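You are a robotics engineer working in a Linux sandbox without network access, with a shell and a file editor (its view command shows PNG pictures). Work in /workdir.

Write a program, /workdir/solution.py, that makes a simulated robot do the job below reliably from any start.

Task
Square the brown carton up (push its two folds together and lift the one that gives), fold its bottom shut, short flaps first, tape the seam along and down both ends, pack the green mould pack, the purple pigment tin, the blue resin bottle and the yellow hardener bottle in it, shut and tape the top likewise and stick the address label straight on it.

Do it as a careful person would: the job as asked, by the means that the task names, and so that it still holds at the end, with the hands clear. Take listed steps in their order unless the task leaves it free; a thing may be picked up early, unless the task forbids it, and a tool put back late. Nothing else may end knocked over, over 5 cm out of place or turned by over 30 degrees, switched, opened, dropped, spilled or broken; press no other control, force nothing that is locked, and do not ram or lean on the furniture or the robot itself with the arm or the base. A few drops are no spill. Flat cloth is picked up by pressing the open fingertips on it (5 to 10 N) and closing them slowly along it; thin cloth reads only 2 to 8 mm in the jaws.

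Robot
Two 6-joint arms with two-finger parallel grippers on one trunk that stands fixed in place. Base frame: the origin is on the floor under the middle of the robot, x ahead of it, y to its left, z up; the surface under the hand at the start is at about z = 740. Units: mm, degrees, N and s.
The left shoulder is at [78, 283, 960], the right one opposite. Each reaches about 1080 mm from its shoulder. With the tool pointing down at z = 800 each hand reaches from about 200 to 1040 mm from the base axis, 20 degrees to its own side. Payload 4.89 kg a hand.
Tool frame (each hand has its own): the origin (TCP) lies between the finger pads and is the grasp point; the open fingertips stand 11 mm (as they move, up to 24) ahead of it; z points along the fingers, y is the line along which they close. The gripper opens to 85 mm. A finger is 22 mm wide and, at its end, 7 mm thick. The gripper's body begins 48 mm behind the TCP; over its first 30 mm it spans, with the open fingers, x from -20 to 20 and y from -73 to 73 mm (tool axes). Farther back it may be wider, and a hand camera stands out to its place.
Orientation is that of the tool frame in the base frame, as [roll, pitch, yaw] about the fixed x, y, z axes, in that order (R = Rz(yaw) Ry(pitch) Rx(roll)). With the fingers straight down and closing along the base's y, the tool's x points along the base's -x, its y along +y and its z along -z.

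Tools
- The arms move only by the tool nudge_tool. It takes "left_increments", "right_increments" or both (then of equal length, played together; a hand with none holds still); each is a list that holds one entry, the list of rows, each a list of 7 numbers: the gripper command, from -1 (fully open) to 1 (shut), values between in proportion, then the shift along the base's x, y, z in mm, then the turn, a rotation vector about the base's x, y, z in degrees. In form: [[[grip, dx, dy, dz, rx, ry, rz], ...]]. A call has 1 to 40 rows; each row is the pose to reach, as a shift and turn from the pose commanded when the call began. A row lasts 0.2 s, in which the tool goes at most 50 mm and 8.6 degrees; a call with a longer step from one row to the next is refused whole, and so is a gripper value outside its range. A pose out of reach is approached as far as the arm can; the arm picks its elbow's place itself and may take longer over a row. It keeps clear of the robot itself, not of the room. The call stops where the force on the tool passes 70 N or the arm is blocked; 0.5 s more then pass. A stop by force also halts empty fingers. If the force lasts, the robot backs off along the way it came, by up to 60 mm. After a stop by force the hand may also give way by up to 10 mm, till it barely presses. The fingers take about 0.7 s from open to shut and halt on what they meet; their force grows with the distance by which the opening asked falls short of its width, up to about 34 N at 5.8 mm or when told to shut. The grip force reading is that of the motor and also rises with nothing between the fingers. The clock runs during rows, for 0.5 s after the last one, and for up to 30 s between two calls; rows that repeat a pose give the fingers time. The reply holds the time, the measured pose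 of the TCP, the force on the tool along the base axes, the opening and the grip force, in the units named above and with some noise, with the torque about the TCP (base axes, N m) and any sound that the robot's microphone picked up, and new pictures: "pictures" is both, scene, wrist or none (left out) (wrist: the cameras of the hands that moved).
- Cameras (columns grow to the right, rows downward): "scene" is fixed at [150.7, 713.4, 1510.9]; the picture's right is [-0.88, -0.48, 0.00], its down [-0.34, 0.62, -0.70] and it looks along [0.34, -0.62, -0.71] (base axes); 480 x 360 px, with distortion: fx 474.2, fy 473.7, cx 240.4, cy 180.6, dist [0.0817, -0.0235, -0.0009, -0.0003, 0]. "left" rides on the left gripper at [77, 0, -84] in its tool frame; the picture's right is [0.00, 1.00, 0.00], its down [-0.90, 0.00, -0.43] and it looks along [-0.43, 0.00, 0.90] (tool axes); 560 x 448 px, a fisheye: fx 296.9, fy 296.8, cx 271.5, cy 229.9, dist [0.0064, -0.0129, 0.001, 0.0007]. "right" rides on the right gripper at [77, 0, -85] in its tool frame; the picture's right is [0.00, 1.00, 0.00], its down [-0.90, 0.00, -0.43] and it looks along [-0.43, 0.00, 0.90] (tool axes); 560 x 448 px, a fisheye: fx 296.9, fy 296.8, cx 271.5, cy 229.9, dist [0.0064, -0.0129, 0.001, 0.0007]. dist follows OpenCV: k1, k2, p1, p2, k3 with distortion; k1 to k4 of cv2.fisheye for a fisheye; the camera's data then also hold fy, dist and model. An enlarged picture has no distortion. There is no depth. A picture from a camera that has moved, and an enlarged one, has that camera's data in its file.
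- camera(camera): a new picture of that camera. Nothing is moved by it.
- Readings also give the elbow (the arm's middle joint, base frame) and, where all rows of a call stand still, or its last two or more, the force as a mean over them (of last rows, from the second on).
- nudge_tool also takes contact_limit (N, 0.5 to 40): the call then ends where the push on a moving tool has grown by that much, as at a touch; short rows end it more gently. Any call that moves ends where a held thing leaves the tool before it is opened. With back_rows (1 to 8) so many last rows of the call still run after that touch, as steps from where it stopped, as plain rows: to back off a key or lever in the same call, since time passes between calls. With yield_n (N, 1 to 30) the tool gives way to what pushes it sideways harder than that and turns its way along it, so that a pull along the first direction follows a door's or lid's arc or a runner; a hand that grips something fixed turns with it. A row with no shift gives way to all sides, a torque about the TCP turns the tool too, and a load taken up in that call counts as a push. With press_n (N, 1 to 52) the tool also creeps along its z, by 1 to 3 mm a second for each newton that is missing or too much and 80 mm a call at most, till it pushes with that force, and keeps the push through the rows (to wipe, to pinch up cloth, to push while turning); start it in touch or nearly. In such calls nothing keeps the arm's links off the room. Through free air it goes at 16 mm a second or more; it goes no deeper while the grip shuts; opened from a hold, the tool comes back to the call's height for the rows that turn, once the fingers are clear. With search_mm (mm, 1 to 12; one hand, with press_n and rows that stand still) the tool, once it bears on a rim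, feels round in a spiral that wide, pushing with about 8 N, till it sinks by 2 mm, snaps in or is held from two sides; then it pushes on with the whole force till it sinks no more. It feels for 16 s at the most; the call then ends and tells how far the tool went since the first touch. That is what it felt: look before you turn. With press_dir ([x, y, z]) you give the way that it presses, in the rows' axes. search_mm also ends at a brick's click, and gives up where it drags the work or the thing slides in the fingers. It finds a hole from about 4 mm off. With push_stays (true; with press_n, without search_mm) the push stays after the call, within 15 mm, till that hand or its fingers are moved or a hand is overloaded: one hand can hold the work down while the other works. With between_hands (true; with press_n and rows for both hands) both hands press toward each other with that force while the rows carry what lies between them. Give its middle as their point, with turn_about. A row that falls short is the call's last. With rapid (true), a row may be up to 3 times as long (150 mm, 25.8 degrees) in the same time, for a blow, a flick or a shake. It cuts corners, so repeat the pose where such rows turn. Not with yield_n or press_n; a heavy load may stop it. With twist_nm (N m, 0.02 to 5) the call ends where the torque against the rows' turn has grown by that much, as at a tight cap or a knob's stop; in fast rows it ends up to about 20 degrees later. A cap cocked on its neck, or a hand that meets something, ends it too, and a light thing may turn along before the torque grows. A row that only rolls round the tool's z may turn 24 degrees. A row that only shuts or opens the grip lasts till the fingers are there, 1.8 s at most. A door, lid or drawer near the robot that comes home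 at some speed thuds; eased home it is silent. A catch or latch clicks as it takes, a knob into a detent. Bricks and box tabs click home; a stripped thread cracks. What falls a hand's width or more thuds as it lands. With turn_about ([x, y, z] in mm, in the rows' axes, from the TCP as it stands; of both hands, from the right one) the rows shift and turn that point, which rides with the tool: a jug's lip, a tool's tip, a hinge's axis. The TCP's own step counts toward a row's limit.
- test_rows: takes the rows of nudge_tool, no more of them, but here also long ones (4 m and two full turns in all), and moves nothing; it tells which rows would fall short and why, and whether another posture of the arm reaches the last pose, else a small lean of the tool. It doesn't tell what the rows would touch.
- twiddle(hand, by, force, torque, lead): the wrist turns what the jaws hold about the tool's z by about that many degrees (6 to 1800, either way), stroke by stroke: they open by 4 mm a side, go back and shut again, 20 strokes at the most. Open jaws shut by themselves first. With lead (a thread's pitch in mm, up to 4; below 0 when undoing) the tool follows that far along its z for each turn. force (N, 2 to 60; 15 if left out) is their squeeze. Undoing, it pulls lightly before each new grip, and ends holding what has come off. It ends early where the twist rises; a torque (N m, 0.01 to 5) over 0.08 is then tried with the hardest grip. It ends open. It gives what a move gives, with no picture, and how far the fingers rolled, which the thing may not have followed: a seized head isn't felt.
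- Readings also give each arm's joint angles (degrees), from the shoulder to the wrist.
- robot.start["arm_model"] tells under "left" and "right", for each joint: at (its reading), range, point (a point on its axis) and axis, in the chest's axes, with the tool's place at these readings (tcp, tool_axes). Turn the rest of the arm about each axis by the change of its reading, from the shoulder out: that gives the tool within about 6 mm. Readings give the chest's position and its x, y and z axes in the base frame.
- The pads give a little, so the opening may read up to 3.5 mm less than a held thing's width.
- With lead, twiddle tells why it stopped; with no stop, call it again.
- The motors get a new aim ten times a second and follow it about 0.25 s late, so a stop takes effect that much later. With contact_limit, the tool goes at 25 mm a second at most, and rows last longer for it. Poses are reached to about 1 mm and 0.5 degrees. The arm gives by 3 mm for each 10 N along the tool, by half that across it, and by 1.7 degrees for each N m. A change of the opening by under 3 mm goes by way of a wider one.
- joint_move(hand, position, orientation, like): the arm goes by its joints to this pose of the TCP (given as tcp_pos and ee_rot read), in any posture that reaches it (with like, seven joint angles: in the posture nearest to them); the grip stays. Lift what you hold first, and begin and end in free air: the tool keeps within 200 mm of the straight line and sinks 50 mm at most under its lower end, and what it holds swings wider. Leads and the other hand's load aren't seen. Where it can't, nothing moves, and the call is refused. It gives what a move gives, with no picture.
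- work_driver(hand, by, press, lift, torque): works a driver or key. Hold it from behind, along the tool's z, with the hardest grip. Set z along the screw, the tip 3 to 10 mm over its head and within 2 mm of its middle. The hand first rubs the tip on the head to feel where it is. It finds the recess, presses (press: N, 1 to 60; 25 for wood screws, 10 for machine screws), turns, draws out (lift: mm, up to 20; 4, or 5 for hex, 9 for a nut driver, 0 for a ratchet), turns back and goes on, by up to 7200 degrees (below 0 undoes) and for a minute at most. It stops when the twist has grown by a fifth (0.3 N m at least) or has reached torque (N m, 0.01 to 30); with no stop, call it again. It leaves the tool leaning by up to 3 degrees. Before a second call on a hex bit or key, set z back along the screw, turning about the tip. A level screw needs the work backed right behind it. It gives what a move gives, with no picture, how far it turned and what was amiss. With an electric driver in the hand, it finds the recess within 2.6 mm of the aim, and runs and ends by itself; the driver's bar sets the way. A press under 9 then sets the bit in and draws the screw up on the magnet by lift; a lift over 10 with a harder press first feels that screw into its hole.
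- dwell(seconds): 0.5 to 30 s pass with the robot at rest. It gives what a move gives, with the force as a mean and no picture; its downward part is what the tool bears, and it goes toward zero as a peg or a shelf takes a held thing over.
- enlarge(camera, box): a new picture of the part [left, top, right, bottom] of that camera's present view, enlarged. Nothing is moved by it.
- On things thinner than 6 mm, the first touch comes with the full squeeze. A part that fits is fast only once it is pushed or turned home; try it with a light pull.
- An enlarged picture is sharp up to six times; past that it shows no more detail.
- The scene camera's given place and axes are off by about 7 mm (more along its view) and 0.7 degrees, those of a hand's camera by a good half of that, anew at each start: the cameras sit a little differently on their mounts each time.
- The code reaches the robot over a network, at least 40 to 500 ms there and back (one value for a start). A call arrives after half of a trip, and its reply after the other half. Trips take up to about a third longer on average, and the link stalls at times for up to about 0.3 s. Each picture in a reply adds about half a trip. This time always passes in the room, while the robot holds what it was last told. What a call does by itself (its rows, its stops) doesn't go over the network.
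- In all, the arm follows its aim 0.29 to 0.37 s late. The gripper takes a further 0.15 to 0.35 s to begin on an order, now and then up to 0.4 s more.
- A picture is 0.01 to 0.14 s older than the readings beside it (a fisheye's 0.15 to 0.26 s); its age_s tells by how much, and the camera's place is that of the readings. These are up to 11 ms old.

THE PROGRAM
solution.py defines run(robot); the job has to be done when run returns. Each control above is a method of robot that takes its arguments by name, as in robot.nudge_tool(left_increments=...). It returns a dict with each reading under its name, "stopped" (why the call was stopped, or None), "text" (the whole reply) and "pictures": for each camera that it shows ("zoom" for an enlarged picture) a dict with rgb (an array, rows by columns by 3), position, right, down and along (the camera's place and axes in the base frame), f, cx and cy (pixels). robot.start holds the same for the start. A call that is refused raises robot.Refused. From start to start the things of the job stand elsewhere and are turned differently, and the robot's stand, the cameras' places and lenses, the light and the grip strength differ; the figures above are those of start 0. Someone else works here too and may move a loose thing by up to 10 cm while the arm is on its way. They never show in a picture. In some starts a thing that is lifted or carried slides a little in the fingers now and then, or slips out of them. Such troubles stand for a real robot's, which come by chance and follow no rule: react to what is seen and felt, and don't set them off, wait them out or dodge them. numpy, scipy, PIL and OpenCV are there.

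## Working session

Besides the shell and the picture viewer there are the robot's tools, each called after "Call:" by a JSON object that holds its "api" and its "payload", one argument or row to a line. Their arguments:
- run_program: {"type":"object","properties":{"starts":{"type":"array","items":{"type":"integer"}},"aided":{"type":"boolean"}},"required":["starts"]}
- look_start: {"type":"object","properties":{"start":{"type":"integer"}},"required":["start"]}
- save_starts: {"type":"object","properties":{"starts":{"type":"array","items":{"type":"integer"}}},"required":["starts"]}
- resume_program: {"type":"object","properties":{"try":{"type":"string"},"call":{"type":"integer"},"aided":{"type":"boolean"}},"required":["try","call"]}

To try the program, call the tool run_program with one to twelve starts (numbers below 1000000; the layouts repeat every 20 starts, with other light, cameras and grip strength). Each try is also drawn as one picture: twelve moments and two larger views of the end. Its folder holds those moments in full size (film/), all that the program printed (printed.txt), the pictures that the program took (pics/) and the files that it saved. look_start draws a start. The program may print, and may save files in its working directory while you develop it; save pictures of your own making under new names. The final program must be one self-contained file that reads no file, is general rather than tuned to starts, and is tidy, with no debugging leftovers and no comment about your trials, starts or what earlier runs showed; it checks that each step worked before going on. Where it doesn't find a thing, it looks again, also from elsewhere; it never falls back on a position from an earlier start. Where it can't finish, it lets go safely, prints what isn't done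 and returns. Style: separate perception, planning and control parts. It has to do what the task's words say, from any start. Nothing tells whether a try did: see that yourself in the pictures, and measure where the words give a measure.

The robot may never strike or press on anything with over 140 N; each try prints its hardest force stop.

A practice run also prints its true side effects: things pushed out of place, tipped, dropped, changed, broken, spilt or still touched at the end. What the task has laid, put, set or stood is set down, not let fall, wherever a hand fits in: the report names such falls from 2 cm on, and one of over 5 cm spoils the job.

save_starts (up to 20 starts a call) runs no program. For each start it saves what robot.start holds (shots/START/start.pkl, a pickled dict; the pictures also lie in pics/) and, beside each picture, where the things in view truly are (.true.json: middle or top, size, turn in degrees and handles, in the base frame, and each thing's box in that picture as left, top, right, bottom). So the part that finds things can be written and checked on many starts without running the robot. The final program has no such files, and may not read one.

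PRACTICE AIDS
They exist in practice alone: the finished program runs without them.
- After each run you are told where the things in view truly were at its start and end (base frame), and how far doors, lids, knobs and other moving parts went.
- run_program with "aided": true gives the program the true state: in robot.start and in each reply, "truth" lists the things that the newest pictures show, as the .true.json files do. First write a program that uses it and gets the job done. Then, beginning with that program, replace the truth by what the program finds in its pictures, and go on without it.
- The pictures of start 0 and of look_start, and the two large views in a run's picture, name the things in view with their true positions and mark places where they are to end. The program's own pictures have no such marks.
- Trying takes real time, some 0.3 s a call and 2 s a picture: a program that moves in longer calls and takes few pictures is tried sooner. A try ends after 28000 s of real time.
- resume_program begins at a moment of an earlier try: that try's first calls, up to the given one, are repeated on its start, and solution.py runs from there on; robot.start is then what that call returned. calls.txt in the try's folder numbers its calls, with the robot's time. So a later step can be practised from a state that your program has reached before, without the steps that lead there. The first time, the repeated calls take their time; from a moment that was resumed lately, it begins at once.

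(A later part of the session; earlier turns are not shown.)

```bash
cd /workdir && ls && wc -l base.py eyes.py plan.py work.py dev.py && cat base.py
```

```text
__pycache__
base.py
dev.py
ed.py
eyes.py
fake.py
lg.sh
m.py
old
pics
plan.py
runs
shots
sn.py
solution.py
start0
sv.py
t1.py
tb.py
v
work.py
   457 base.py
   532 eyes.py
   674 plan.py
   618 work.py
   101 dev.py
  2382 total
"""Makes up, packs, tapes and labels a carton with two arms.

The parts, in order: geometry and shapes, perception, planning, control.
Lengths are in mm, angles in degrees and forces in N.
"""
import functools
import itertools
import re

import cv2
import numpy as np
from scipy import ndimage
from scipy.optimize import least_squares
from scipy.spatial import ConvexHull

# ================================================================ geometry

HANDS = ("left", "right")
SIDE = {"left": 1, "right": -1}
OTHER = {"left": "right", "right": "left"}
X, Y, Z = np.eye(3)
TABLE = 740.0


class Failed(Exception):
    """A step cannot be finished."""


def require(condition, complaint):
    if not condition:
        raise Failed(complaint)


def vec(*values):
    return np.array(values, float)


def dot(a, b):
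    return (a * b).sum(-1)


def norm(v):
    return np.sqrt(dot(v, v))


def unit(v):
    return v / (norm(v)[..., None] + 1e-12)


def sin(degrees):
    return np.sin(np.radians(degrees))


def cos(degrees):
    return np.cos(np.radians(degrees))


def wrap(degrees, period=360):
    return (degrees + period / 2) % period - period / 2


def heading(v):
    return np.degrees(np.arctan2(v[..., 1], v[..., 0]))


def level(angle):
    return np.stack([cos(angle), sin(angle), np.zeros_like(angle)], -1)


def turn(vector):
    return cv2.Rodrigues(np.radians(vector))[0]


def rotvec(matrix):
    return np.degrees(cv2.Rodrigues(matrix)[0][:, 0])


def rx(degrees):
    return turn(X * degrees)


def ry(degrees):
    return turn(Y * degrees)


def rz(degrees):
    return turn(Z * degrees)


DOWN = ry(180)


def leaning(tilt):
    """Fingers down and leaning toward -x, with the camera toward +x."""
    return ry(tilt) @ rz(180) @ DOWN


class Frame:
    """A rigid pose. `@` chains frames or maps points out of the frame; `+` and `-` shift it."""

    def __init__(self, p=(0, 0, 0), R=np.eye(3)):
        self.p, self.R = np.array(p, float), R

    def __matmul__(self, other):
        if isinstance(other, Frame):
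            return Frame(self.p + self.R @ other.p, self.R @ other.R)
        return self.p + np.asarray(other, float) @ self.R.T

    def __add__(self, shift):
        return Frame(self.p + shift, self.R)

    def __sub__(self, shift):
        return Frame(self.p - shift, self.R)

    def inverse(self):
        return Frame(-self.R.T @ self.p, self.R.T)

    def turned(self, yaw):
        return Frame(self.p, self.R @ rz(yaw))

    def toward(self, other, part):
        return Frame(self.p + (other.p - self.p) * part, turn(rotvec(other.R @ self.R.T) * part) @ self.R)

    def apart(self, other):
        return norm(other.p - self.p), norm(rotvec(other.R @ self.R.T))

    @property
    def yaw(self):
        return heading(self.R[:, 0])


def on_table(x, y, yaw=0.0, z=TABLE):
    return Frame((x, y, z), rz(yaw))


def moved(pose, move):
    """A pose shifted and turned (x, y, yaw) on the table."""
    return Frame(pose.p + (*move[:2], 0), rz(move[2]) @ pose.R)


def patch(xs, ys, z=0.0):
    return np.array([(x, y, z) for x in xs for y in ys], float)


def best_of(options, score, enough=np.inf, patience=np.inf):
    """The option with the highest score, with that score.

    The search ends at one that scores enough; after `patience` options half of that is enough."""
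    top, choice = -np.inf, None
    for count, option in enumerate(options):
        value = score(option)
        if value > top:
            top, choice = value, option
        if top >= enough / (1 + min(count / patience, 1)):
            break
    return choice, top


class Block:
    """A box about a frame's origin, with its upright edges rounded by `blunt`."""

    def __init__(self, frame, size, blunt=0):
        self.frame, self.half, self.blunt = frame, np.array(size, float) / 2, blunt

    def distance(self, points):
        over = np.abs((points - self.frame.p) @ self.frame.R) - self.half
        flat = over[..., :2] + self.blunt
        over = np.stack([norm(np.maximum(flat, 0)) + np.minimum(flat.max(-1), 0) - self.blunt, over[..., 2]], -1)
        return norm(np.maximum(over, 0)) + np.minimum(over.max(-1), 0)

    def top(self):
        return self.corners()[:, 2].max()

    def corners(self):
        return self.frame @ (self.half * list(itertools.product((-1, 1), repeat=3)))

    def balls(self, radius=12):
        """Balls (x, y, z, radius) along the edges."""
        radius = min(radius, self.half.min())
        axes = [np.linspace(radius - h, h - radius, int((h - radius) / 14) + 2) for h in self.half]
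        grid = np.stack(np.meshgrid(*axes), -1).reshape(-1, 3)
        grid = np.unique(grid[(np.abs(grid) > self.half - radius - 0.1).sum(1) >= 2], axis=0)
        return np.column_stack([self.frame @ grid, np.full(len(grid), radius)])


def carried(frame, balls):
    return np.column_stack([frame @ balls[:, :3], balls[:, 3]])


# ================================================================ the robot's shape

UPPER_ARM, FOREARM, ARM_OFFSET, WRIST_LINK, WRIST_TO_TCP = 425.0, 392.0, 134.0, 100.0, 242.1
JOINT_LOW, JOINT_HIGH = vec(-165, -90, 12, -60, 8, -172), vec(165, 107, 158, 267, 168, 172)
COLUMN = {hand: vec(60, 420 * SIDE[hand], 960) for hand in HANDS}
TRUNK = Block(Frame((20, 0, 600)), (320, 1100, 410))
LINK_BALLS = (3, 4, 9, 4, 11, 3, 4, 5)
EYE = Frame((77, 0, -85), ry(-25.5) @ rz(90))


def tool_pose(reply, hand):
    roll, pitch, yaw = reply[hand + "_ee_rot"]
    return Frame(reply[hand + "_tcp_pos"], rz(yaw) @ ry(pitch) @ rx(roll))


def joints_for(hand, p, R):
    """Joint angles of the elbow-up posture for tool poses (any number at once)."""
    side, z = SIDE[hand], R[..., 2]
    wrist = p - WRIST_TO_TCP * z - COLUMN[hand]
    swing = heading(wrist) + side * np.degrees(np.arcsin(np.clip(ARM_OFFSET / norm(wrist[..., :2]), -1, 1)))
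    ahead, normal = level(swing), level(swing + 90)
    link = unit(np.cross(z, normal))
    end = wrist - WRIST_LINK * link
    u, v = dot(end, ahead), end[..., 2]
    bend = np.degrees(np.arccos(np.clip((u * u + v * v - UPPER_ARM ** 2 - FOREARM ** 2) / (2 * UPPER_ARM * FOREARM), -1, 1)))
    lean = np.degrees(np.arctan2(u, v) - np.arctan2(FOREARM * sin(bend), UPPER_ARM + FOREARM * cos(bend)))
    pitch = wrap(lean + bend - 14 - np.degrees(np.arctan2(dot(link, ahead), link[..., 2]))) + 104
    yaw = 90 + side * np.degrees(np.arctan2(dot(z, normal), dot(z, np.cross(normal, link))))
    roll = side * np.degrees(np.arctan2(dot(np.cross(link, R[..., 0]), z), -dot(link, R[..., 0])))
    return np.stack([-side * swing, lean, bend, pitch, yaw, roll], -1)


def arm_at(hand, q):
    """Tool position, tool axes and the arm's links (start, end, radius) for joint angles."""
    side = SIDE[hand]
    ahead, normal = level(-side * q[..., 0]), level(90 - side * q[..., 0])

    def along(angle):
        return ahead * sin(angle)[..., None] + Z * cos(angle)[..., None]

    base, inward = COLUMN[hand] + 0 * ahead, -side * normal
    elbow = base + UPPER_ARM * along(q[..., 1])
    end = elbow + FOREARM * along(q[..., 1] + q[..., 2])
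    link = along(q[..., 1] + q[..., 2] - q[..., 3] + 90)
    wrist = end + ARM_OFFSET * inward + WRIST_LINK * link
    z = np.cross(normal, link) * sin(q[..., 4:5]) + inward * cos(q[..., 4:5])
    x = -link * cos(q[..., 5:6]) + side * np.cross(z, link) * sin(q[..., 5:6])
    links = [(base - 160 * Z, base + 10 * Z, 62), (base, base + 148 * inward, 62),
             (base + 138 * inward, elbow + 138 * inward, 52), (elbow + 148 * inward, elbow + 7 * inward, 60),
             (elbow + 7 * inward, end + 7 * inward, 42), (end - 8 * inward, end + 70 * inward, 42),
             (wrist - 125 * link, wrist - 50 * link, 46), (wrist - 25 * z, wrist + 100 * z, 43)]
    return wrist + WRIST_TO_TCP * z, np.stack([x, np.cross(z, x), z], -1), links


def tip_reach(opening):
    """How far the fingertips stand ahead of the TCP."""
    return np.sqrt(57.15 ** 2 - (opening / 2 - 4.9) ** 2) - 33


def gripper_balls(opening):
    """The gripper's body, camera and fingers as balls in the tool frame."""
    tip, half = tip_reach(opening), opening / 2
    balls = [(0, 0, -80, 32), (0, 0, -110, 38), (87, 0, -98, 21), (58, 0, -112, 14), (-47, 0, -110, 19)]
    for s in (1, -1):
        balls += [(x, s * (half + 4), tip - z, 6) for x in (-5, 5) for z in (6, 17, 28)]
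        balls += [(0, s * (half + 9), tip - 42, 15), (0, s * (half * 0.7 + 24), tip - 60, 19), (0, s * (44 + half * 0.22), -62, 19)]
    return np.array(balls, float)


def fingertip(point, R, opening, edge=0):
    """Tool pose that puts the fingertips (edge 1 or -1: their edge toward or away from the camera) at a point."""
    return Frame(point - R @ vec(11 * edge, 0, tip_reach(opening)), R)


def ball_gap(a, b):
    """Least gap between two sets of balls, moment by moment."""
    squares = dot(a[..., :3], a[..., :3])[:, :, None] + dot(b[..., :3], b[..., :3])[:, None] - 2 * a[..., :3] @ b[..., :3].swapaxes(1, 2)
    return (np.sqrt(np.maximum(squares, 0)) - a[:, :, None, 3] - b[:, None, :, 3]).min()


class Sweep:
    """One arm along a series of tool poses, as balls."""

    def __init__(self, hand, poses, opening, load=None):
        p, R = np.array([pose.p for pose in poses]), np.array([pose.R for pose in poses])
        self.q = joints_for(hand, p, R)
        arm = [np.concatenate([a + (b - a) * t, np.full((len(p), 1), r)], -1)
               for (a, b, r), count in zip(arm_at(hand, self.q)[2], LINK_BALLS) for t in np.linspace(0, 1, count)]
        tool = gripper_balls(opening) if load is None else np.vstack([gripper_balls(opening), load])
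        tool = np.concatenate([p[:, None] + np.einsum("nij,kj->nki", R, tool[:, :3]),
                               np.broadcast_to(tool[:, 3:], (len(p), len(tool), 1))], -1)
        self.balls = np.concatenate([np.stack(arm, 1), tool], 1)

    def links(self, first, last=None):
        return self.balls[:, sum(LINK_BALLS[:first]):last and sum(LINK_BALLS[:last])]

    def ease(self):
        """Margin to the joint limits, the arm's own links, the trunk and the table, on the scale of a gap in mm."""
        if np.abs(np.diff(self.q, axis=0)).max(initial=0) > 100:
            return -1000.0
        body = self.links(3)[:, :sum(LINK_BALLS[3:]) + 5]
        return min(5 * np.minimum(self.q - JOINT_LOW, JOINT_HIGH - self.q).min(), 2 * (ball_gap(self.links(0, 3), self.links(6)) - 24),
                   ball_gap(self.links(4, 5), self.links(8)) - 10, self.gap([TRUNK]), (body[..., 2] - body[..., 3]).min() - TABLE)

    def gap(self, obstacles):
        return balls_to(self.links(3), obstacles)


def balls_to(balls, obstacles, far=100.0):
    """Least gap between balls and obstacles, up to `far`."""
    balls = balls.reshape(-1, 4)
    bottoms = balls[:, 2] - balls[:, 3]
    for obstacle in sorted(obstacles, key=lambda obstacle: obstacle.top):
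        low = balls[bottoms < obstacle.top + far]
        far = min(far, (obstacle.distance(low[:, :3]) - low[:, 3]).min(initial=far))
    return far


# ================================================================ the things' shapes


class Item:
    """One of the goods, and how it is packed: depth of the grip, place on the carton's floor, lean on the way in."""

    def __init__(self, name, colour, width, height, depth, place, lean=0, square=False, cap=0):
        self.name, self.colour, self.width, self.height, self.square, self.cap = name, colour, width, height, square, cap
        self.depth, self.place, self.lean = depth, place, lean

    def __str__(self):
        return self.name

    def block(self, foot):
        return Block(foot @ Frame(Z * self.height / 2), (self.width, self.width, self.height), 0 if self.square else self.width / 2)


GOODS = (Item("green mould pack", "green", 55, 42, 22, (-58, 0), -21, square=True),
         Item("purple pigment tin", "purple", 41, 32, 20, (60, 0), 21),
         Item("blue resin bottle", "blue", 38, 80, 42, (0, 26), cap=12),
         Item("yellow hardener bottle", "yellow", 31, 70, 38, (0, -30), cap=12))

BOARD, FLAP = 3.5, 65.0
HALF, HINGE = (95.0, 65.0), (47.0, 51.0)  # of the short and the long walls: distance from the middle, height of the hinges
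SHORT, LONG = 0, 1
END, TOP, FLOOR = HALF[SHORT] + BOARD, 53.0, -46.0
OPEN, FOLDED, SHUT, SPLAYED = (0, 0, 0, 0), (86, 42, 86, 42), (90, 90, 90, 90), (0, -58, 0, -58)


class Carton:
    """The erected carton: x along its seam, z toward the end that is being worked on.

    Walls and flaps count round from +x; a flap's angle counts inward from upright."""

    def __init__(self, frame, upper=OPEN, lower=OPEN, skew=0.0):
        self.frame, self.upper, self.lower, self.skew = frame, vec(*upper), vec(*lower), skew

    def changed(self, **changes):
        return Carton(**{**vars(self), **changes})

    def with_flaps(self, kind, angle):
        return self.changed(upper=np.where(np.arange(4) % 2 == kind, angle, self.upper))

    def reversed(self):
        """The same carton, described from its other end."""
        return Carton(self.frame @ Frame(R=rx(180)), self.lower[[0, 3, 2, 1]], self.upper[[0, 3, 2, 1]], -self.skew)

    def forward(self):
        """The same carton, described with x away from the robot."""
        if self.frame.R[0, 0] >= 0:
            return self
        return Carton(self.frame.turned(180), np.roll(self.upper, 2), np.roll(self.lower, 2), self.skew)

    def wall(self, k):
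        """Frame in the middle of a wall's inner face, with x outward."""
        across = HALF[LONG] * vec(sin(self.skew), cos(self.skew), 0)
        middle = (HALF[SHORT] * X, across)[k % 2] * (1 if k < 2 else -1)
        return self.frame @ Frame(middle, rz(90 * k - self.skew * (k % 2 == SHORT)))

    def flap(self, k, end=1):
        hinge = self.wall(k) @ Frame(Z * end * HINGE[k % 2], ry(-end * (self.upper if end > 0 else self.lower)[k]))
        return Block(hinge @ Frame((BOARD / 2, 0, end * FLAP / 2)), (BOARD, 2 * HALF[1 - k % 2] - 4, FLAP))

    def walls(self):
        return [Block(self.wall(k) @ Frame(X * BOARD / 2), (BOARD, 2 * HALF[1 - k % 2] + BOARD, 2 * HINGE[k % 2])) for k in range(4)]

    def panels(self):
        return self.walls() + [self.flap(k, end) for end in (1, -1) for k in range(4)]

    def hull(self, panels=None):
        corners = self.frame.inverse() @ np.vstack([panel.corners() for panel in panels or self.panels()])
        return Block(self.frame @ Frame((corners.min(0) + corners.max(0)) / 2), np.ptp(corners, axis=0))

    def blocks(self):
        """The carton as an obstacle: its body and its upper flaps."""
        panels = self.panels()
        return [self.hull(panels[:4] + panels[8:]), *panels[4:8]]

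    def set_down(self):
        """The same carton at the height at which it rests on the table."""
        return self.changed(frame=self.frame + Z * (TABLE - self.hull().corners()[:, 2].min()))


# The flat carton's frame lies under its middle, with x toward its top and y toward the fold that stays down.
STAYING_FOLD, RISING_FOLD = 157.0, -163.0


def flat_block(flat):
    return Block(flat @ Frame((0, (STAYING_FOLD + RISING_FOLD) / 2, 6)), (232, STAYING_FOLD - RISING_FOLD, 12))


# The gun's frame lies in its middle, with x toward its head and z along the roll's axle.
GUN_HEIGHT, GUN_WEIGHT, HUB_RADIUS, HUB_FACE = 29.0, vec(0, 0, -4.0), 35.6, 25.0
USUAL_GRIP = Frame((-55.5, -17.5, -6.5), leaning(-34))
HANDLE, ROLL, ROLLER, ROLLER_RADIUS = vec(-48, -18, 0), vec(36.5, 8, 0), vec(141.5, -51, 0), 12.0
GUN_BALLS = np.vstack([[(*ROLL + 30 * level(angle), 27) for angle in range(0, 360, 40)], [(x, -18, 0, 16) for x in range(-140, -20, 22)],
                       [(141, -51, z, 13) for z in (-16, 0, 16)], [(100, -35, z, 22) for z in (-8, 8)]])


def gun_blocks(gun):
    return [Block(gun @ Frame(ROLL), (109, 109, 50), 54.5), Block(gun @ Frame(ROLL), (36, 36, 60), 18),
            Block(gun @ Frame((-90, -18, 0)), (126, 22, 36)), Block(gun @ Frame((105, -30, 0), rz(-30)), (104, 56, 58), 14)]


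# The label's frame lies on the table under its middle, with x toward the feeder; the leaflet's at its foot, with x to the back.
LABEL_HEIGHT, LABEL_PART = 75.0, 100 / 3


def feeder_blocks(label):
    return [Block(label @ Frame((80, 0, 37)), (140, 72, 74)), Block(label @ Frame((100, 0, 68)), (100, 72, 136))]


def label_block(label):
    return Block(label @ Frame(Z * LABEL_HEIGHT), (100, 54, 6))


def leaflet_blocks(leaflet):
    """The leaning board, and the wall behind it."""
    return [Block(leaflet @ Frame((104, 0, 132), ry(36)), (14, 424, 330)), Block(leaflet @ Frame((305, 0, 500)), (200, 3000, 1000))]


class Bench:
    """What is known of the table and of the things on it."""

    def __init__(self, fixed, table, flat, gun, label, goods):
        self.fixed, self.table, self.flat, self.gun, self.label, self.goods = fixed, table, flat, gun, label, goods
        self.carton, self.taken = None, set()

    def pose(self, thing):
        """Where a thing is: one of the goods, or "carton", "gun" or "label"."""
        return {**self.goods, "carton": self.carton.frame if self.carton else self.flat, "gun": self.gun, "label": self.label}[thing]

    def put(self, thing, pose):
        if thing in GOODS:
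            self.goods[thing] = pose
        elif thing == "carton" and self.carton:
            self.carton = self.carton.changed(frame=pose)
        else:
            setattr(self, "flat" if thing == "carton" else thing, pose)

    def obstacles(self, *without):
        things = {item: [item.block(foot)] for item, foot in self.goods.items()}
        things.update(gun=gun_blocks(self.gun), label=[label_block(self.label)],
                      carton=self.carton.blocks() if self.carton else [flat_block(self.flat)])
        return self.fixed + [block for name, blocks in things.items() if name not in {*without, *self.taken} for block in blocks]

    def supports(self, points):
        """Whether points lie over the part of the table that is known to be there."""
        return (points[..., :2] @ self.table[:, :2].T + self.table[:, 2]).max() <= 0
```

```bash
cd /workdir && cat work.py | head -520
```

```text
from eyes import *
from plan import *

# ================================================================ control: the arms


class Lost(Failed):
    """What a hand held has left it."""


class Arms:
    """Keeps track of what both hands were told and of what they hold, and moves them."""

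    def __init__(self, robot):
        self.robot, self.reply = robot, robot.start
        self.aim = {hand: self.pose(hand) for hand in HANDS}
        self.openings, self.loads, self.heard = {hand: 85.0 for hand in HANDS}, {}, ""

    def pose(self, hand):
        return tool_pose(self.reply, hand)

    def force(self, hand):
        return vec(*self.reply.get(hand + "_mean force", self.reply[hand + "_ft_force"]))

    def width(self, hand):
        return self.reply[hand + "_opening"]

    def free(self):
        return [hand for hand in HANDS if hand not in self.loads]

    def row(self, hand, pose):
        aim = self.aim[hand]
        grip = np.clip(1 - self.openings[hand] / 42.5, -1, 1)
        return [float(value) for value in (grip, *(pose.p - aim.p), *rotvec(pose.R @ aim.R.T))]

    def follow(self, paths, speed=200.0, spin=38.0, hold=0, openings=None, **options):
        """Goes through waypoints and stands still for `hold` rows. Returns why the robot stopped early, or None."""
        def rows_through(paths):
            dense = densify({hand: [self.aim[hand], *path] for hand, path in paths.items()}, speed * 0.2, spin * 0.2)
            return {hand: path[1:] for hand, path in dense.items()}

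        self.openings.update(openings or {})
        rows = rows_through({hand: path + path[-1:] * hold for hand, path in paths.items()})
        while any(rows.values()):
            increments = {hand + "_increments": [[self.row(hand, pose) for pose in path[:40]]] for hand, path in rows.items()}
            self.reply = self.robot.nudge_tool(**increments, **options)
            self.heard += self.reply.get("heard") or ""
            stop = self.reply["stopped"] or ("out of reach" if "out of reach" in self.reply["text"] else None)
            self.aim.update({hand: self.pose(hand) if stop else path[:40][-1] for hand, path in rows.items()})
            left = re.search(r"row (\d+) \((\w+) hand\): the held thing left", stop or "")
            if left and left[2] in self.loads:
                del self.loads[left[2]]
                raise Lost(f"it slipped out of the {left[2]} hand")
            if stop and not left:
                return stop
            rows = rows_through({hand: path[int(left[1]) - 1:] for hand, path in rows.items()}) if left else {hand: path[40:] for hand, path in rows.items()}
        return None

    def move(self, paths, **options):
        """As follow, where nothing should stop the hands."""
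        stop = self.follow(paths, **options)
        require(not stop, f"a move was stopped ({stop})")

    def shift(self, hand, by, **options):
        self.move({hand: [self.aim[hand] + by]}, **options)

    def touch(self, hand, by, limit=3):
        """Moves slowly until the hand meets something."""
        require(self.follow({hand: [self.aim[hand] + by]}, speed=15, contact_limit=limit), "a hand met nothing where it should")

    def press(self, hand, force):
        """Sets the force with which a hand that rests on something bears down."""
        for _ in range(4):
            missing = force - self.force(hand)[2]
            if abs(missing) < 2.5:
                break
            self.shift(hand, -np.clip(0.3 * missing, -3, 3) * Z, hold=3)

    def grip(self, hand, opening):
        self.move({hand: [self.aim[hand]]}, openings={hand: opening}, hold=3)

    def wait(self, seconds):
        self.reply = self.robot.dwell(seconds=seconds)

    def settle(self, hands, **options):
        """Lets free hands come to rest, and takes over where they really are."""
        self.move({hand: [self.aim[hand]] for hand in hands}, **options)
        self.aim.update({hand: self.pose(hand) for hand in hands if hand not in self.loads})
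        return self.reply

    def travel(self, goals, obstacles, openings=None):
        """Brings hands to poses through free air."""
        openings = {hand: width for hand, width in (openings or {}).items() if hand not in self.loads}
        widths = {hand: min(85, max(self.width(hand), openings.get(hand, 0))) for hand in HANDS}
        goals = {hand: goal for hand, goal in goals.items() if max(goal.apart(self.aim[hand])) > 0.01}
        for way in plan_trip(self.aim, goals, widths, self.loads, obstacles) if goals else []:
            self.move(way, speed=240, spin=42, openings={hand: openings[hand] for hand in way if hand in openings})


class Roller:
    """Rolls the held gun over the carton with set forces, allowing for the give of the arm and of the jaws."""

    TWIST = 4.3e-5  # radians for each N mm

    def __init__(self, arms, carton, grip):
        self.arms, self.carton, self.grip, self.offset = arms, carton, grip, np.zeros(3)

    def give(self, pose, force):
        gun = pose @ self.grip.inverse()
        lever, along, total = gun @ ROLLER - pose.p, pose.R[:, 2], force + GUN_WEIGHT
        torque = np.cross(lever, force) + np.cross(gun @ ROLL - pose.p, GUN_WEIGHT)
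        return 0.15 * (total + dot(total, along) * along) + self.TWIST * np.cross(torque, lever)

    def normal(self, slope):
        return self.carton.frame.R @ vec(sin(slope), 0, cos(slope))

    def pose(self, x, z, tilt, slope, force):
        pose = gun_pose(self.carton, x, z, tilt) @ self.grip + self.offset
        return pose - self.give(pose, force * self.normal(slope))

    def roll(self, stations, hold=0):
        self.arms.move({"right": [self.pose(*station) for station in stations]}, speed=25, spin=20, hold=hold)

    def bear(self, station, tolerance):
        """Rolls to a station and corrects the course until the force is within the tolerance."""
        normal, wanted = self.normal(station[3]), station[4]
        for _ in range(6):
            self.roll([station], hold=3)
            pose, excess = self.arms.aim["right"], dot(self.arms.force("right") - GUN_WEIGHT, normal) - wanted
            self.offset += normal * excess * dot(self.give(pose, normal) - self.give(pose, 0 * normal), normal)
            if abs(excess) < tolerance * wanted:
                return
        raise Failed("the roller does not bear on the carton")

    def run_over(self, stations):
        for k, station in enumerate(stations):
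            self.bear(station, 0.6 if k else 0.3)

    def cut(self, stations):
        """Tips the gun until its blade is heard to part the tape."""
        self.arms.heard = ""
        for station in stations:
            self.roll([station], hold=3)
            if "snap" in self.arms.heard:
                break


# ================================================================ control: looking about

DIAGONAL = {"left": 55, "right": -125}
OVERHEAD = [Block(Frame((800, 0, TABLE)), (700, 2000, 540))]


class Lookout:
    """Takes the hands' cameras to where they see things, and keeps the bench up to date."""

    def __init__(self, arms):
        self.arms, self.cameras, self.bench = arms, Cameras(), None

    def snap(self, hands):
        return self.cameras.pictures(self.arms.settle(hands, pictures="wrist"), self.arms.loads)

    def survey(self):
        arms, replies = self.arms, [self.arms.reply]
        arms.move({hand: [Frame((*pose.p[:2], 1130), pose.R)] for hand, pose in arms.aim.items()})
        for shift in (vec(0, 0, 0), vec(-50, 60, 30)):
            for station in plan_survey(shift):
                arms.travel(station, OVERHEAD)
                replies.append(arms.settle(HANDS, pictures="wrist"))
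            self.bench, missing = find_bench(self.cameras.learn(replies))
            if not missing:
                return self.bench
        raise Failed("no picture shows the " + " or the ".join(missing))

    def look_from(self, poses):
        self.arms.travel(poses, self.bench.obstacles(), dict.fromkeys(poses, 85))
        pictures = self.snap(poses)
        self.refresh(pictures)
        return pictures

    def look(self, target, bearings=DIAGONAL):
        """Pictures of a point from the free hands."""
        return self.look_from({hand: plan_look(hand, target, bearings[hand], self.bench.obstacles()) for hand in self.arms.free()})

    def search(self, target, find, name):
        """Looks at a point from one pair of sides after another until `find` has a result."""
        for bearings in (DIAGONAL, {"left": 125, "right": -55}, {"left": 90, "right": -90}):
            found = find(self.look(target, bearings))
            if found is not None:
                return found
        raise Failed(f"no picture shows the {name}")

    def refresh(self, pictures):
        """Notes goods that have been moved."""
        for item, foot in self.bench.goods.items():
            found = None if item in self.bench.taken else find_item(pictures, item, around(foot.p, 120))
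            if found is not None and norm(found.p - foot.p) > 8:
                self.bench.goods[item] = found

    def find(self, thing, pictures):
        """The pose that pictures show for a thing near its known place, or None."""
        bench, window = self.bench, around(self.bench.pose(thing).p, 120)
        if thing == "gun":
            return find_gun(pictures, window, bench.gun.yaw + np.arange(-60, 61, 6))
        if thing == "label":
            return find_label(pictures, window, bench.label.yaw + np.arange(-30, 31, 6))
        if thing in GOODS:
            return find_item(pictures, thing, window)
        if bench.carton is None:
            return find_flat(pictures, window)
        carton, score = place_carton(pictures, bench.carton, 24, 9)
        if score < CARTON_SEEN:
            carton, score = place_carton(pictures, place_carton(pictures, bench.carton, 120, 36)[0], 12, 4)
        return carton.frame if score >= CARTON_SEEN else None

    def locate(self, thing):
        self.bench.put(thing, self.search(self.bench.pose(thing).p, lambda pictures: self.find(thing, pictures), thing))

    def in_place(self, thing, hands):
        """Whether a thing is still in its place, as seen from where the hands are."""
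        found = self.find(thing, self.snap(hands))
        return found is not None and norm(found.p - self.bench.pose(thing).p) < 6

    def taped(self):
        """The least taped share of the seam and its two ends."""
        bench = self.bench
        pictures = self.look_from(plan_end_looks(bench.carton, bench.obstacles()))

        def find(more):
            frame = self.find("carton", more)
            if frame is not None:
                bench.put("carton", frame)
                pictures.extend(more)
                shares = find_tape(pictures, bench.carton)
                return None if None in shares else min(shares)

        return self.search(bench.carton.frame.p, find, "tape on the carton")

    def inspect(self, upper, walls):
        """Finds the standing carton and the angles of the flaps that were just moved."""
        def find(pictures):
            carton = self.bench.carton
            for _ in range(2):
                carton, score = place_carton(pictures, find_flaps(pictures, carton, walls), 15, 6)
            return carton if score >= CARTON_SEEN else None

        self.bench.carton = self.bench.carton.changed(upper=upper)
        self.bench.carton = self.search(self.bench.carton.frame.p, find, "carton")
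        return self.bench.carton.upper[list(walls)]


# ================================================================ control: the job


class Job:
    def __init__(self, robot):
        self.arms = Arms(robot)
        self.lookout = Lookout(self.arms)
        self.bench = self.bottom_spot = self.top_spot = self.busy = None

    def steps(self):
        return [("find the things", self.prepare), ("square the carton up", self.square), ("stand it bottom up", self.stand_up),
                ("fold its bottom shut", self.shut), ("tape its bottom", self.tape), ("turn it over", self.turn_over), ("open its top wide", self.splay),
                *((f"pack the {item.name}", functools.partial(self.pack, item)) for item in GOODS),
                ("fold its top shut", self.shut), ("tape its top", self.tape), ("stick the label on", self.label)]

    def prepare(self):
        bench = self.bench = self.lookout.survey()
        self.bottom_spot, self.top_spot = plan_spots(bench)
        self.busy = Series(map(sparing, steps_before_packing(bench, self.bottom_spot, self.top_spot)))
        busy = Series([self.busy, plan_making_up(bench, plan_flat_place(bench), self.bottom_spot)])
        self.clear(busy)
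        obstacles = bench.obstacles("carton", *GOODS) + upright(self.top_spot, SPLAYED).blocks()
        for item in GOODS:
            if plan_packing_pick(item, bench.goods[item], obstacles).margin < TIGHT:
                self.park(item, busy)

    # ---------------------------------------------------------------- coming near

    def go_to(self, motion):
        """Brings hands to the start of a motion, and an idle one out of its way."""
        arms, obstacles = self.arms, self.bench.obstacles()
        goals = {hand: motion.start.get(hand) or plan_rest(hand, arms.aim[hand], motion, obstacles) for hand in HANDS}
        arms.travel(goals, obstacles, motion.openings)

    def approach(self, thing, planner, *leaving):
        """Makes room for a motion on a thing and goes to its start; again if the thing has been moved meanwhile."""
        for _ in range(4):
            motion = sparing(lambda *without: planner(self.bench.obstacles(thing, *(item for item in without if item not in leaving))))
            require(motion.margin > 0, f"there is no room for the hands at the {thing}")
            self.clear(motion, thing, *leaving)
            self.go_to(motion)
            known = self.bench.pose(thing)
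            if self.lookout.in_place(thing, motion.start):
                return motion
            self.lookout.locate(thing)
            if norm(self.bench.pose(thing).p - known.p) < 3:
                self.go_to(motion)
                return motion
        raise Failed(f"the {thing} does not stay in its place")

    def grasp(self, thing, planner, width, *leaving):
        """Shuts a hand on a thing of some width; after a miss, looks for it and tries again. Returns the motion."""
        arms, doubted = self.arms, False
        for _ in range(5):
            pick = self.approach(thing, planner, *leaving)
            hand, known = pick.hand, self.bench.pose(thing)
            above, near, grasp = pick["down"][hand]
            if not arms.follow({hand: [near]}, hold=1) and (doubted or self.lookout.in_place(thing, [hand])):
                if not arms.follow({hand: [grasp]}, contact_limit=6):
                    arms.grip(hand, 0)
                    if abs(arms.width(hand) - width + 0.5) < 4:
                        return pick
                    arms.grip(hand, pick.openings[hand])
            arms.move({hand: [near, above]}, speed=150)
            self.lookout.locate(thing)
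            doubted = norm(self.bench.pose(thing).p - known.p) < 3
        raise Failed(f"the fingers get no hold on the {thing}")

    def clear(self, plan, *leaving):
        """Moves aside the goods that stand in the way of a plan."""
        for item in GOODS:
            if item not in (*leaving, *self.bench.taken) and balls_to(plan.balls, [item.block(self.bench.goods[item])]) < 8:
                self.park(item, Series([plan, self.busy]), *leaving)

    # ---------------------------------------------------------------- goods

    def lift(self, item, pick):
        above, near, _ = pick["down"][pick.hand]
        self.arms.loads[pick.hand] = carried(pick.grip.inverse(), item.block(Frame()).balls())
        self.bench.taken.add(item)
        self.arms.move({pick.hand: [near, above]}, speed=150)

    def set_down(self, item, hand, way):
        """Lowers a held item along a way that ends just above its place, and lets go of it."""
        arms = self.arms
        arms.move({hand: way[1:]}, speed=120)
        arms.touch(hand, -24 * Z)
        del arms.loads[hand]
        arms.grip(hand, item.width + 10)
        arms.move({hand: [arms.aim[hand] @ Frame(-(item.depth + 8) * Z), way[0]]})

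    def park(self, item, busy, *leaving):
        bench = self.bench

        def planner(obstacles):
            return plan_pick(item, bench.goods[item], (3, 20, -20, 35, -35, 40, -40), obstacles, self.arms.free())

        pick = self.grasp(item, planner, item.width, item, *leaving)
        put = plan_parking(item, pick, bench, self.top_spot, busy)
        self.lift(item, pick)
        self.go_to(put)
        above, near, place = put["down"][pick.hand]
        self.set_down(item, pick.hand, [above, near, place + 12 * Z])
        bench.taken.remove(item)
        bench.goods[item] = put.foot
        if not self.lookout.in_place(item, put.start):
            self.lookout.locate(item)

    def pack(self, item):
        bench = self.bench

        def planner(obstacles):
            return plan_packing_pick(item, bench.goods[item], obstacles)

        if planner(bench.obstacles(*GOODS)).margin < TIGHT:
            self.park(item, self.busy)
        pick = self.grasp(item, planner, item.width, item)
        self.lift(item, pick)
        put = plan_put(item, bench.carton, pick.hand, bench.obstacles("carton"))
        self.go_to(put)
        self.lookout.snap([pick.hand])
        self.set_down(item, pick.hand, put["down"][pick.hand])
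        self.lookout.snap([pick.hand])

    # ---------------------------------------------------------------- making up the carton

    def drag(self, place):
        arms, bench = self.arms, self.bench
        motion = self.approach("carton", lambda obstacles: plan_drag(bench.flat, place, obstacles))
        hand = motion.hand
        arms.move(motion["down"])
        if arms.follow({hand: [arms.aim[hand] - 18 * Z]}, speed=15, contact_limit=3):
            arms.press(hand, 10)
            arms.move({hand: [Frame((*pose.p[:2], arms.aim[hand].p[2]), pose.R) for pose in motion["slide"][hand]]}, speed=50, spin=15, hold=1)
            bench.flat = place
        arms.shift(hand, 110 * Z)
        self.lookout.locate("carton")

    def make_room_for_squaring(self):
        """Slides the flat carton to where both hands can work on it."""
        for enough in (8, 5, 3, 1):
            place = plan_flat_place(self.bench, enough)
            if max(place.apart(self.bench.flat)) < 1:
                break
            self.drag(place)

    def start_opening(self, motion):
        """Squeezes the folds and begins to lift one. Returns the squeeze that remains: a flat that opens gives way."""
        arms = self.arms
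        if arms.follow(motion["down"], speed=100, hold=1) or not self.lookout.in_place("carton", HANDS) and False:
            return 0.0
        for stage, speed in (("squeeze", 25), ("open", 40)):
            if arms.follow(motion[stage], speed=speed, hold=2):
                return np.inf
        return norm((arms.force("left") - arms.force("right"))[:2]) / 2

    def square(self):
        arms, bench, height = self.arms, self.bench, 0.0
        for _ in range(5):
            self.make_room_for_squaring()
            motion = self.approach("carton", lambda obstacles: plan_squaring(bench.flat, obstacles, height))
            squeeze, known = self.start_opening(motion), bench.flat
            if 2.5 < squeeze < 11:
                break
            arms.move({hand: [arms.aim[hand].toward(path[-1], 0.8), path[-1], path[0]] for hand, path in motion["down"].items()}, speed=50)
            self.lookout.locate("carton")
            height += 0 if norm(bench.flat.p - known.p) > 40 else 2 if squeeze > 3 else -1.5
        else:
            raise Failed("the flat carton does not open")
        arms.move(motion["rise"], speed=70, spin=20)
        arms.move(motion["hand_over"], speed=150)
        arms.move(motion["over"], speed=50)
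        arms.follow({motion.lifter: motion["press"][motion.lifter]}, speed=25, contact_limit=8)
        arms.wait(4)
        arms.move(motion["back"], speed=70)
        bench.carton = squared(bench.flat)

        def find(pictures):
            carton, score = find_skew(pictures, bench.carton)
            return carton if score >= CARTON_SEEN else None

        bench.carton = self.lookout.search(bench.carton.frame.p, find, "squared carton")
        require(abs(bench.carton.skew) < 12, "the carton does not stay square")

    def carry(self, goal, kind):
        """Takes the carton between both hands and sets it down in a new pose."""
        arms, bench = self.arms, self.bench
        motion = self.approach("carton", lambda obstacles: plan_carry(bench.carton, goal, kind, obstacles))
        arms.move(motion["near"])
        arms.move(motion["squeeze"], speed=40, hold=3)
        axis = unit(arms.aim["left"].p - arms.aim["right"].p)
        for _ in range(4):
            missing = 12 - dot(arms.force("left") - arms.force("right"), axis) / 2
            if abs(missing) < 3.5:
                break
            arms.move({hand: [arms.aim[hand] - SIDE[hand] * np.clip(0.25 * missing, -2, 2) * axis] for hand in HANDS}, hold=3)
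        require(abs(missing) < 6, "the hands get no hold on the carton")
        nips = {hand: path[0].inverse() @ arms.aim[hand] for hand, path in motion["squeeze"].items()}

        def stage(name):
            return {hand: [pose @ nips[hand] for pose in path] for hand, path in motion[name].items()}

        arms.move(stage("carry"), speed=120, spin=28, hold=1)
        arms.follow(stage("down"), speed=15, contact_limit=2.5)
        arms.move({hand: [arms.aim[hand] + (path[0].p - motion["down"][hand][0].p) * (1, 1, 0), path[1]] for hand, path in motion["off"].items()}, speed=60)
        arms.move(motion["away"])
        bench.carton = goal
        self.lookout.locate("carton")

    def carry_through(self, planner, kind):
        series = sparing(lambda *without: planner(self.bench.carton, self.bench.obstacles("carton", *without)))
        require(series.margin > 0, "there is no room to turn the carton")
        self.clear(series)
        for motion in series:
            self.carry(motion.goal, kind)

    def stand_up(self):
        self.carry_through(lambda carton, obstacles: plan_standing_up(carton, self.bottom_spot, obstacles), SHORT)
        self.bench.carton = self.bench.carton.forward()

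    def turn_over(self):
        self.carry_through(lambda carton, obstacles: plan_turning_over(carton, self.top_spot, obstacles), LONG)
        self.bench.carton = self.bench.carton.reversed().forward()
        self.busy = Series([splaying(self.bench.carton)])

    def fold(self, kind):
        """Folds a pair of flaps in. Returns the angles to which they spring back."""
        arms, bench = self.arms, self.bench
        motion = self.approach("carton", lambda obstacles: plan_folding(bench.carton, kind, obstacles))
        arms.move(motion["beside"])
        jammed = arms.follow(motion["fold"], speed=50, **({"contact_limit": 14} if kind == LONG else {}))
        if not jammed:
            arms.follow(motion["crease"], speed=25, contact_limit=6 if kind == SHORT else 14)
            self.crease(kind)
            start = np.argmin([norm(pose.p - arms.aim["left"].p) for pose in motion["back"]["left"]])
            arms.move({hand: path[start:] for hand, path in motion["back"].items()}, speed=70)
        arms.move(motion["away"])
        return self.lookout.inspect(bench.carton.with_flaps(kind, 86 if kind == SHORT else 10 if jammed else 40).upper, (kind, kind + 2))

    def crease(self, kind):
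        self.arms.wait(10)

    def shut(self):
        for _ in range(3):
            if self.fold(SHORT).min() >= 80 and self.fold(LONG).min() >= 27:
                return
        raise Failed("the flaps do not stay folded")

    def splay(self):
        arms, bench = self.arms, self.bench
        motion = self.approach("carton", lambda obstacles: roomiest([splaying(bench.carton)], obstacles))
        arms.move(motion["inside"])
        arms.move(motion["bend"], speed=50, hold=4)
        for name in ("back", "clear", "away"):
            arms.move(motion[name], speed=100)
        require(self.lookout.inspect(SPLAYED, (1, 3)).max() < -30, "the long flaps do not stay open")

    # ---------------------------------------------------------------- taping

    def take_gun(self):
        arms, bench = self.arms, self.bench
        pick = self.grasp("gun", lambda obstacles: plan_gun_pick(bench.gun, obstacles), 22)
        arms.loads["right"] = carried(USUAL_GRIP.inverse(), GUN_BALLS)
        bench.taken.add("gun")
        arms.move({"right": [*pivoting(pick, (10, 20, 30, 40)), pick.grip + 200 * Z + 30 * pick.gun.R[:, 0]]}, speed=80, hold=2)
        return pick

    def gun_grip(self):
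        grip = find_grip(self.lookout.snap(["right"])[0], self.arms.pose("right"))
```

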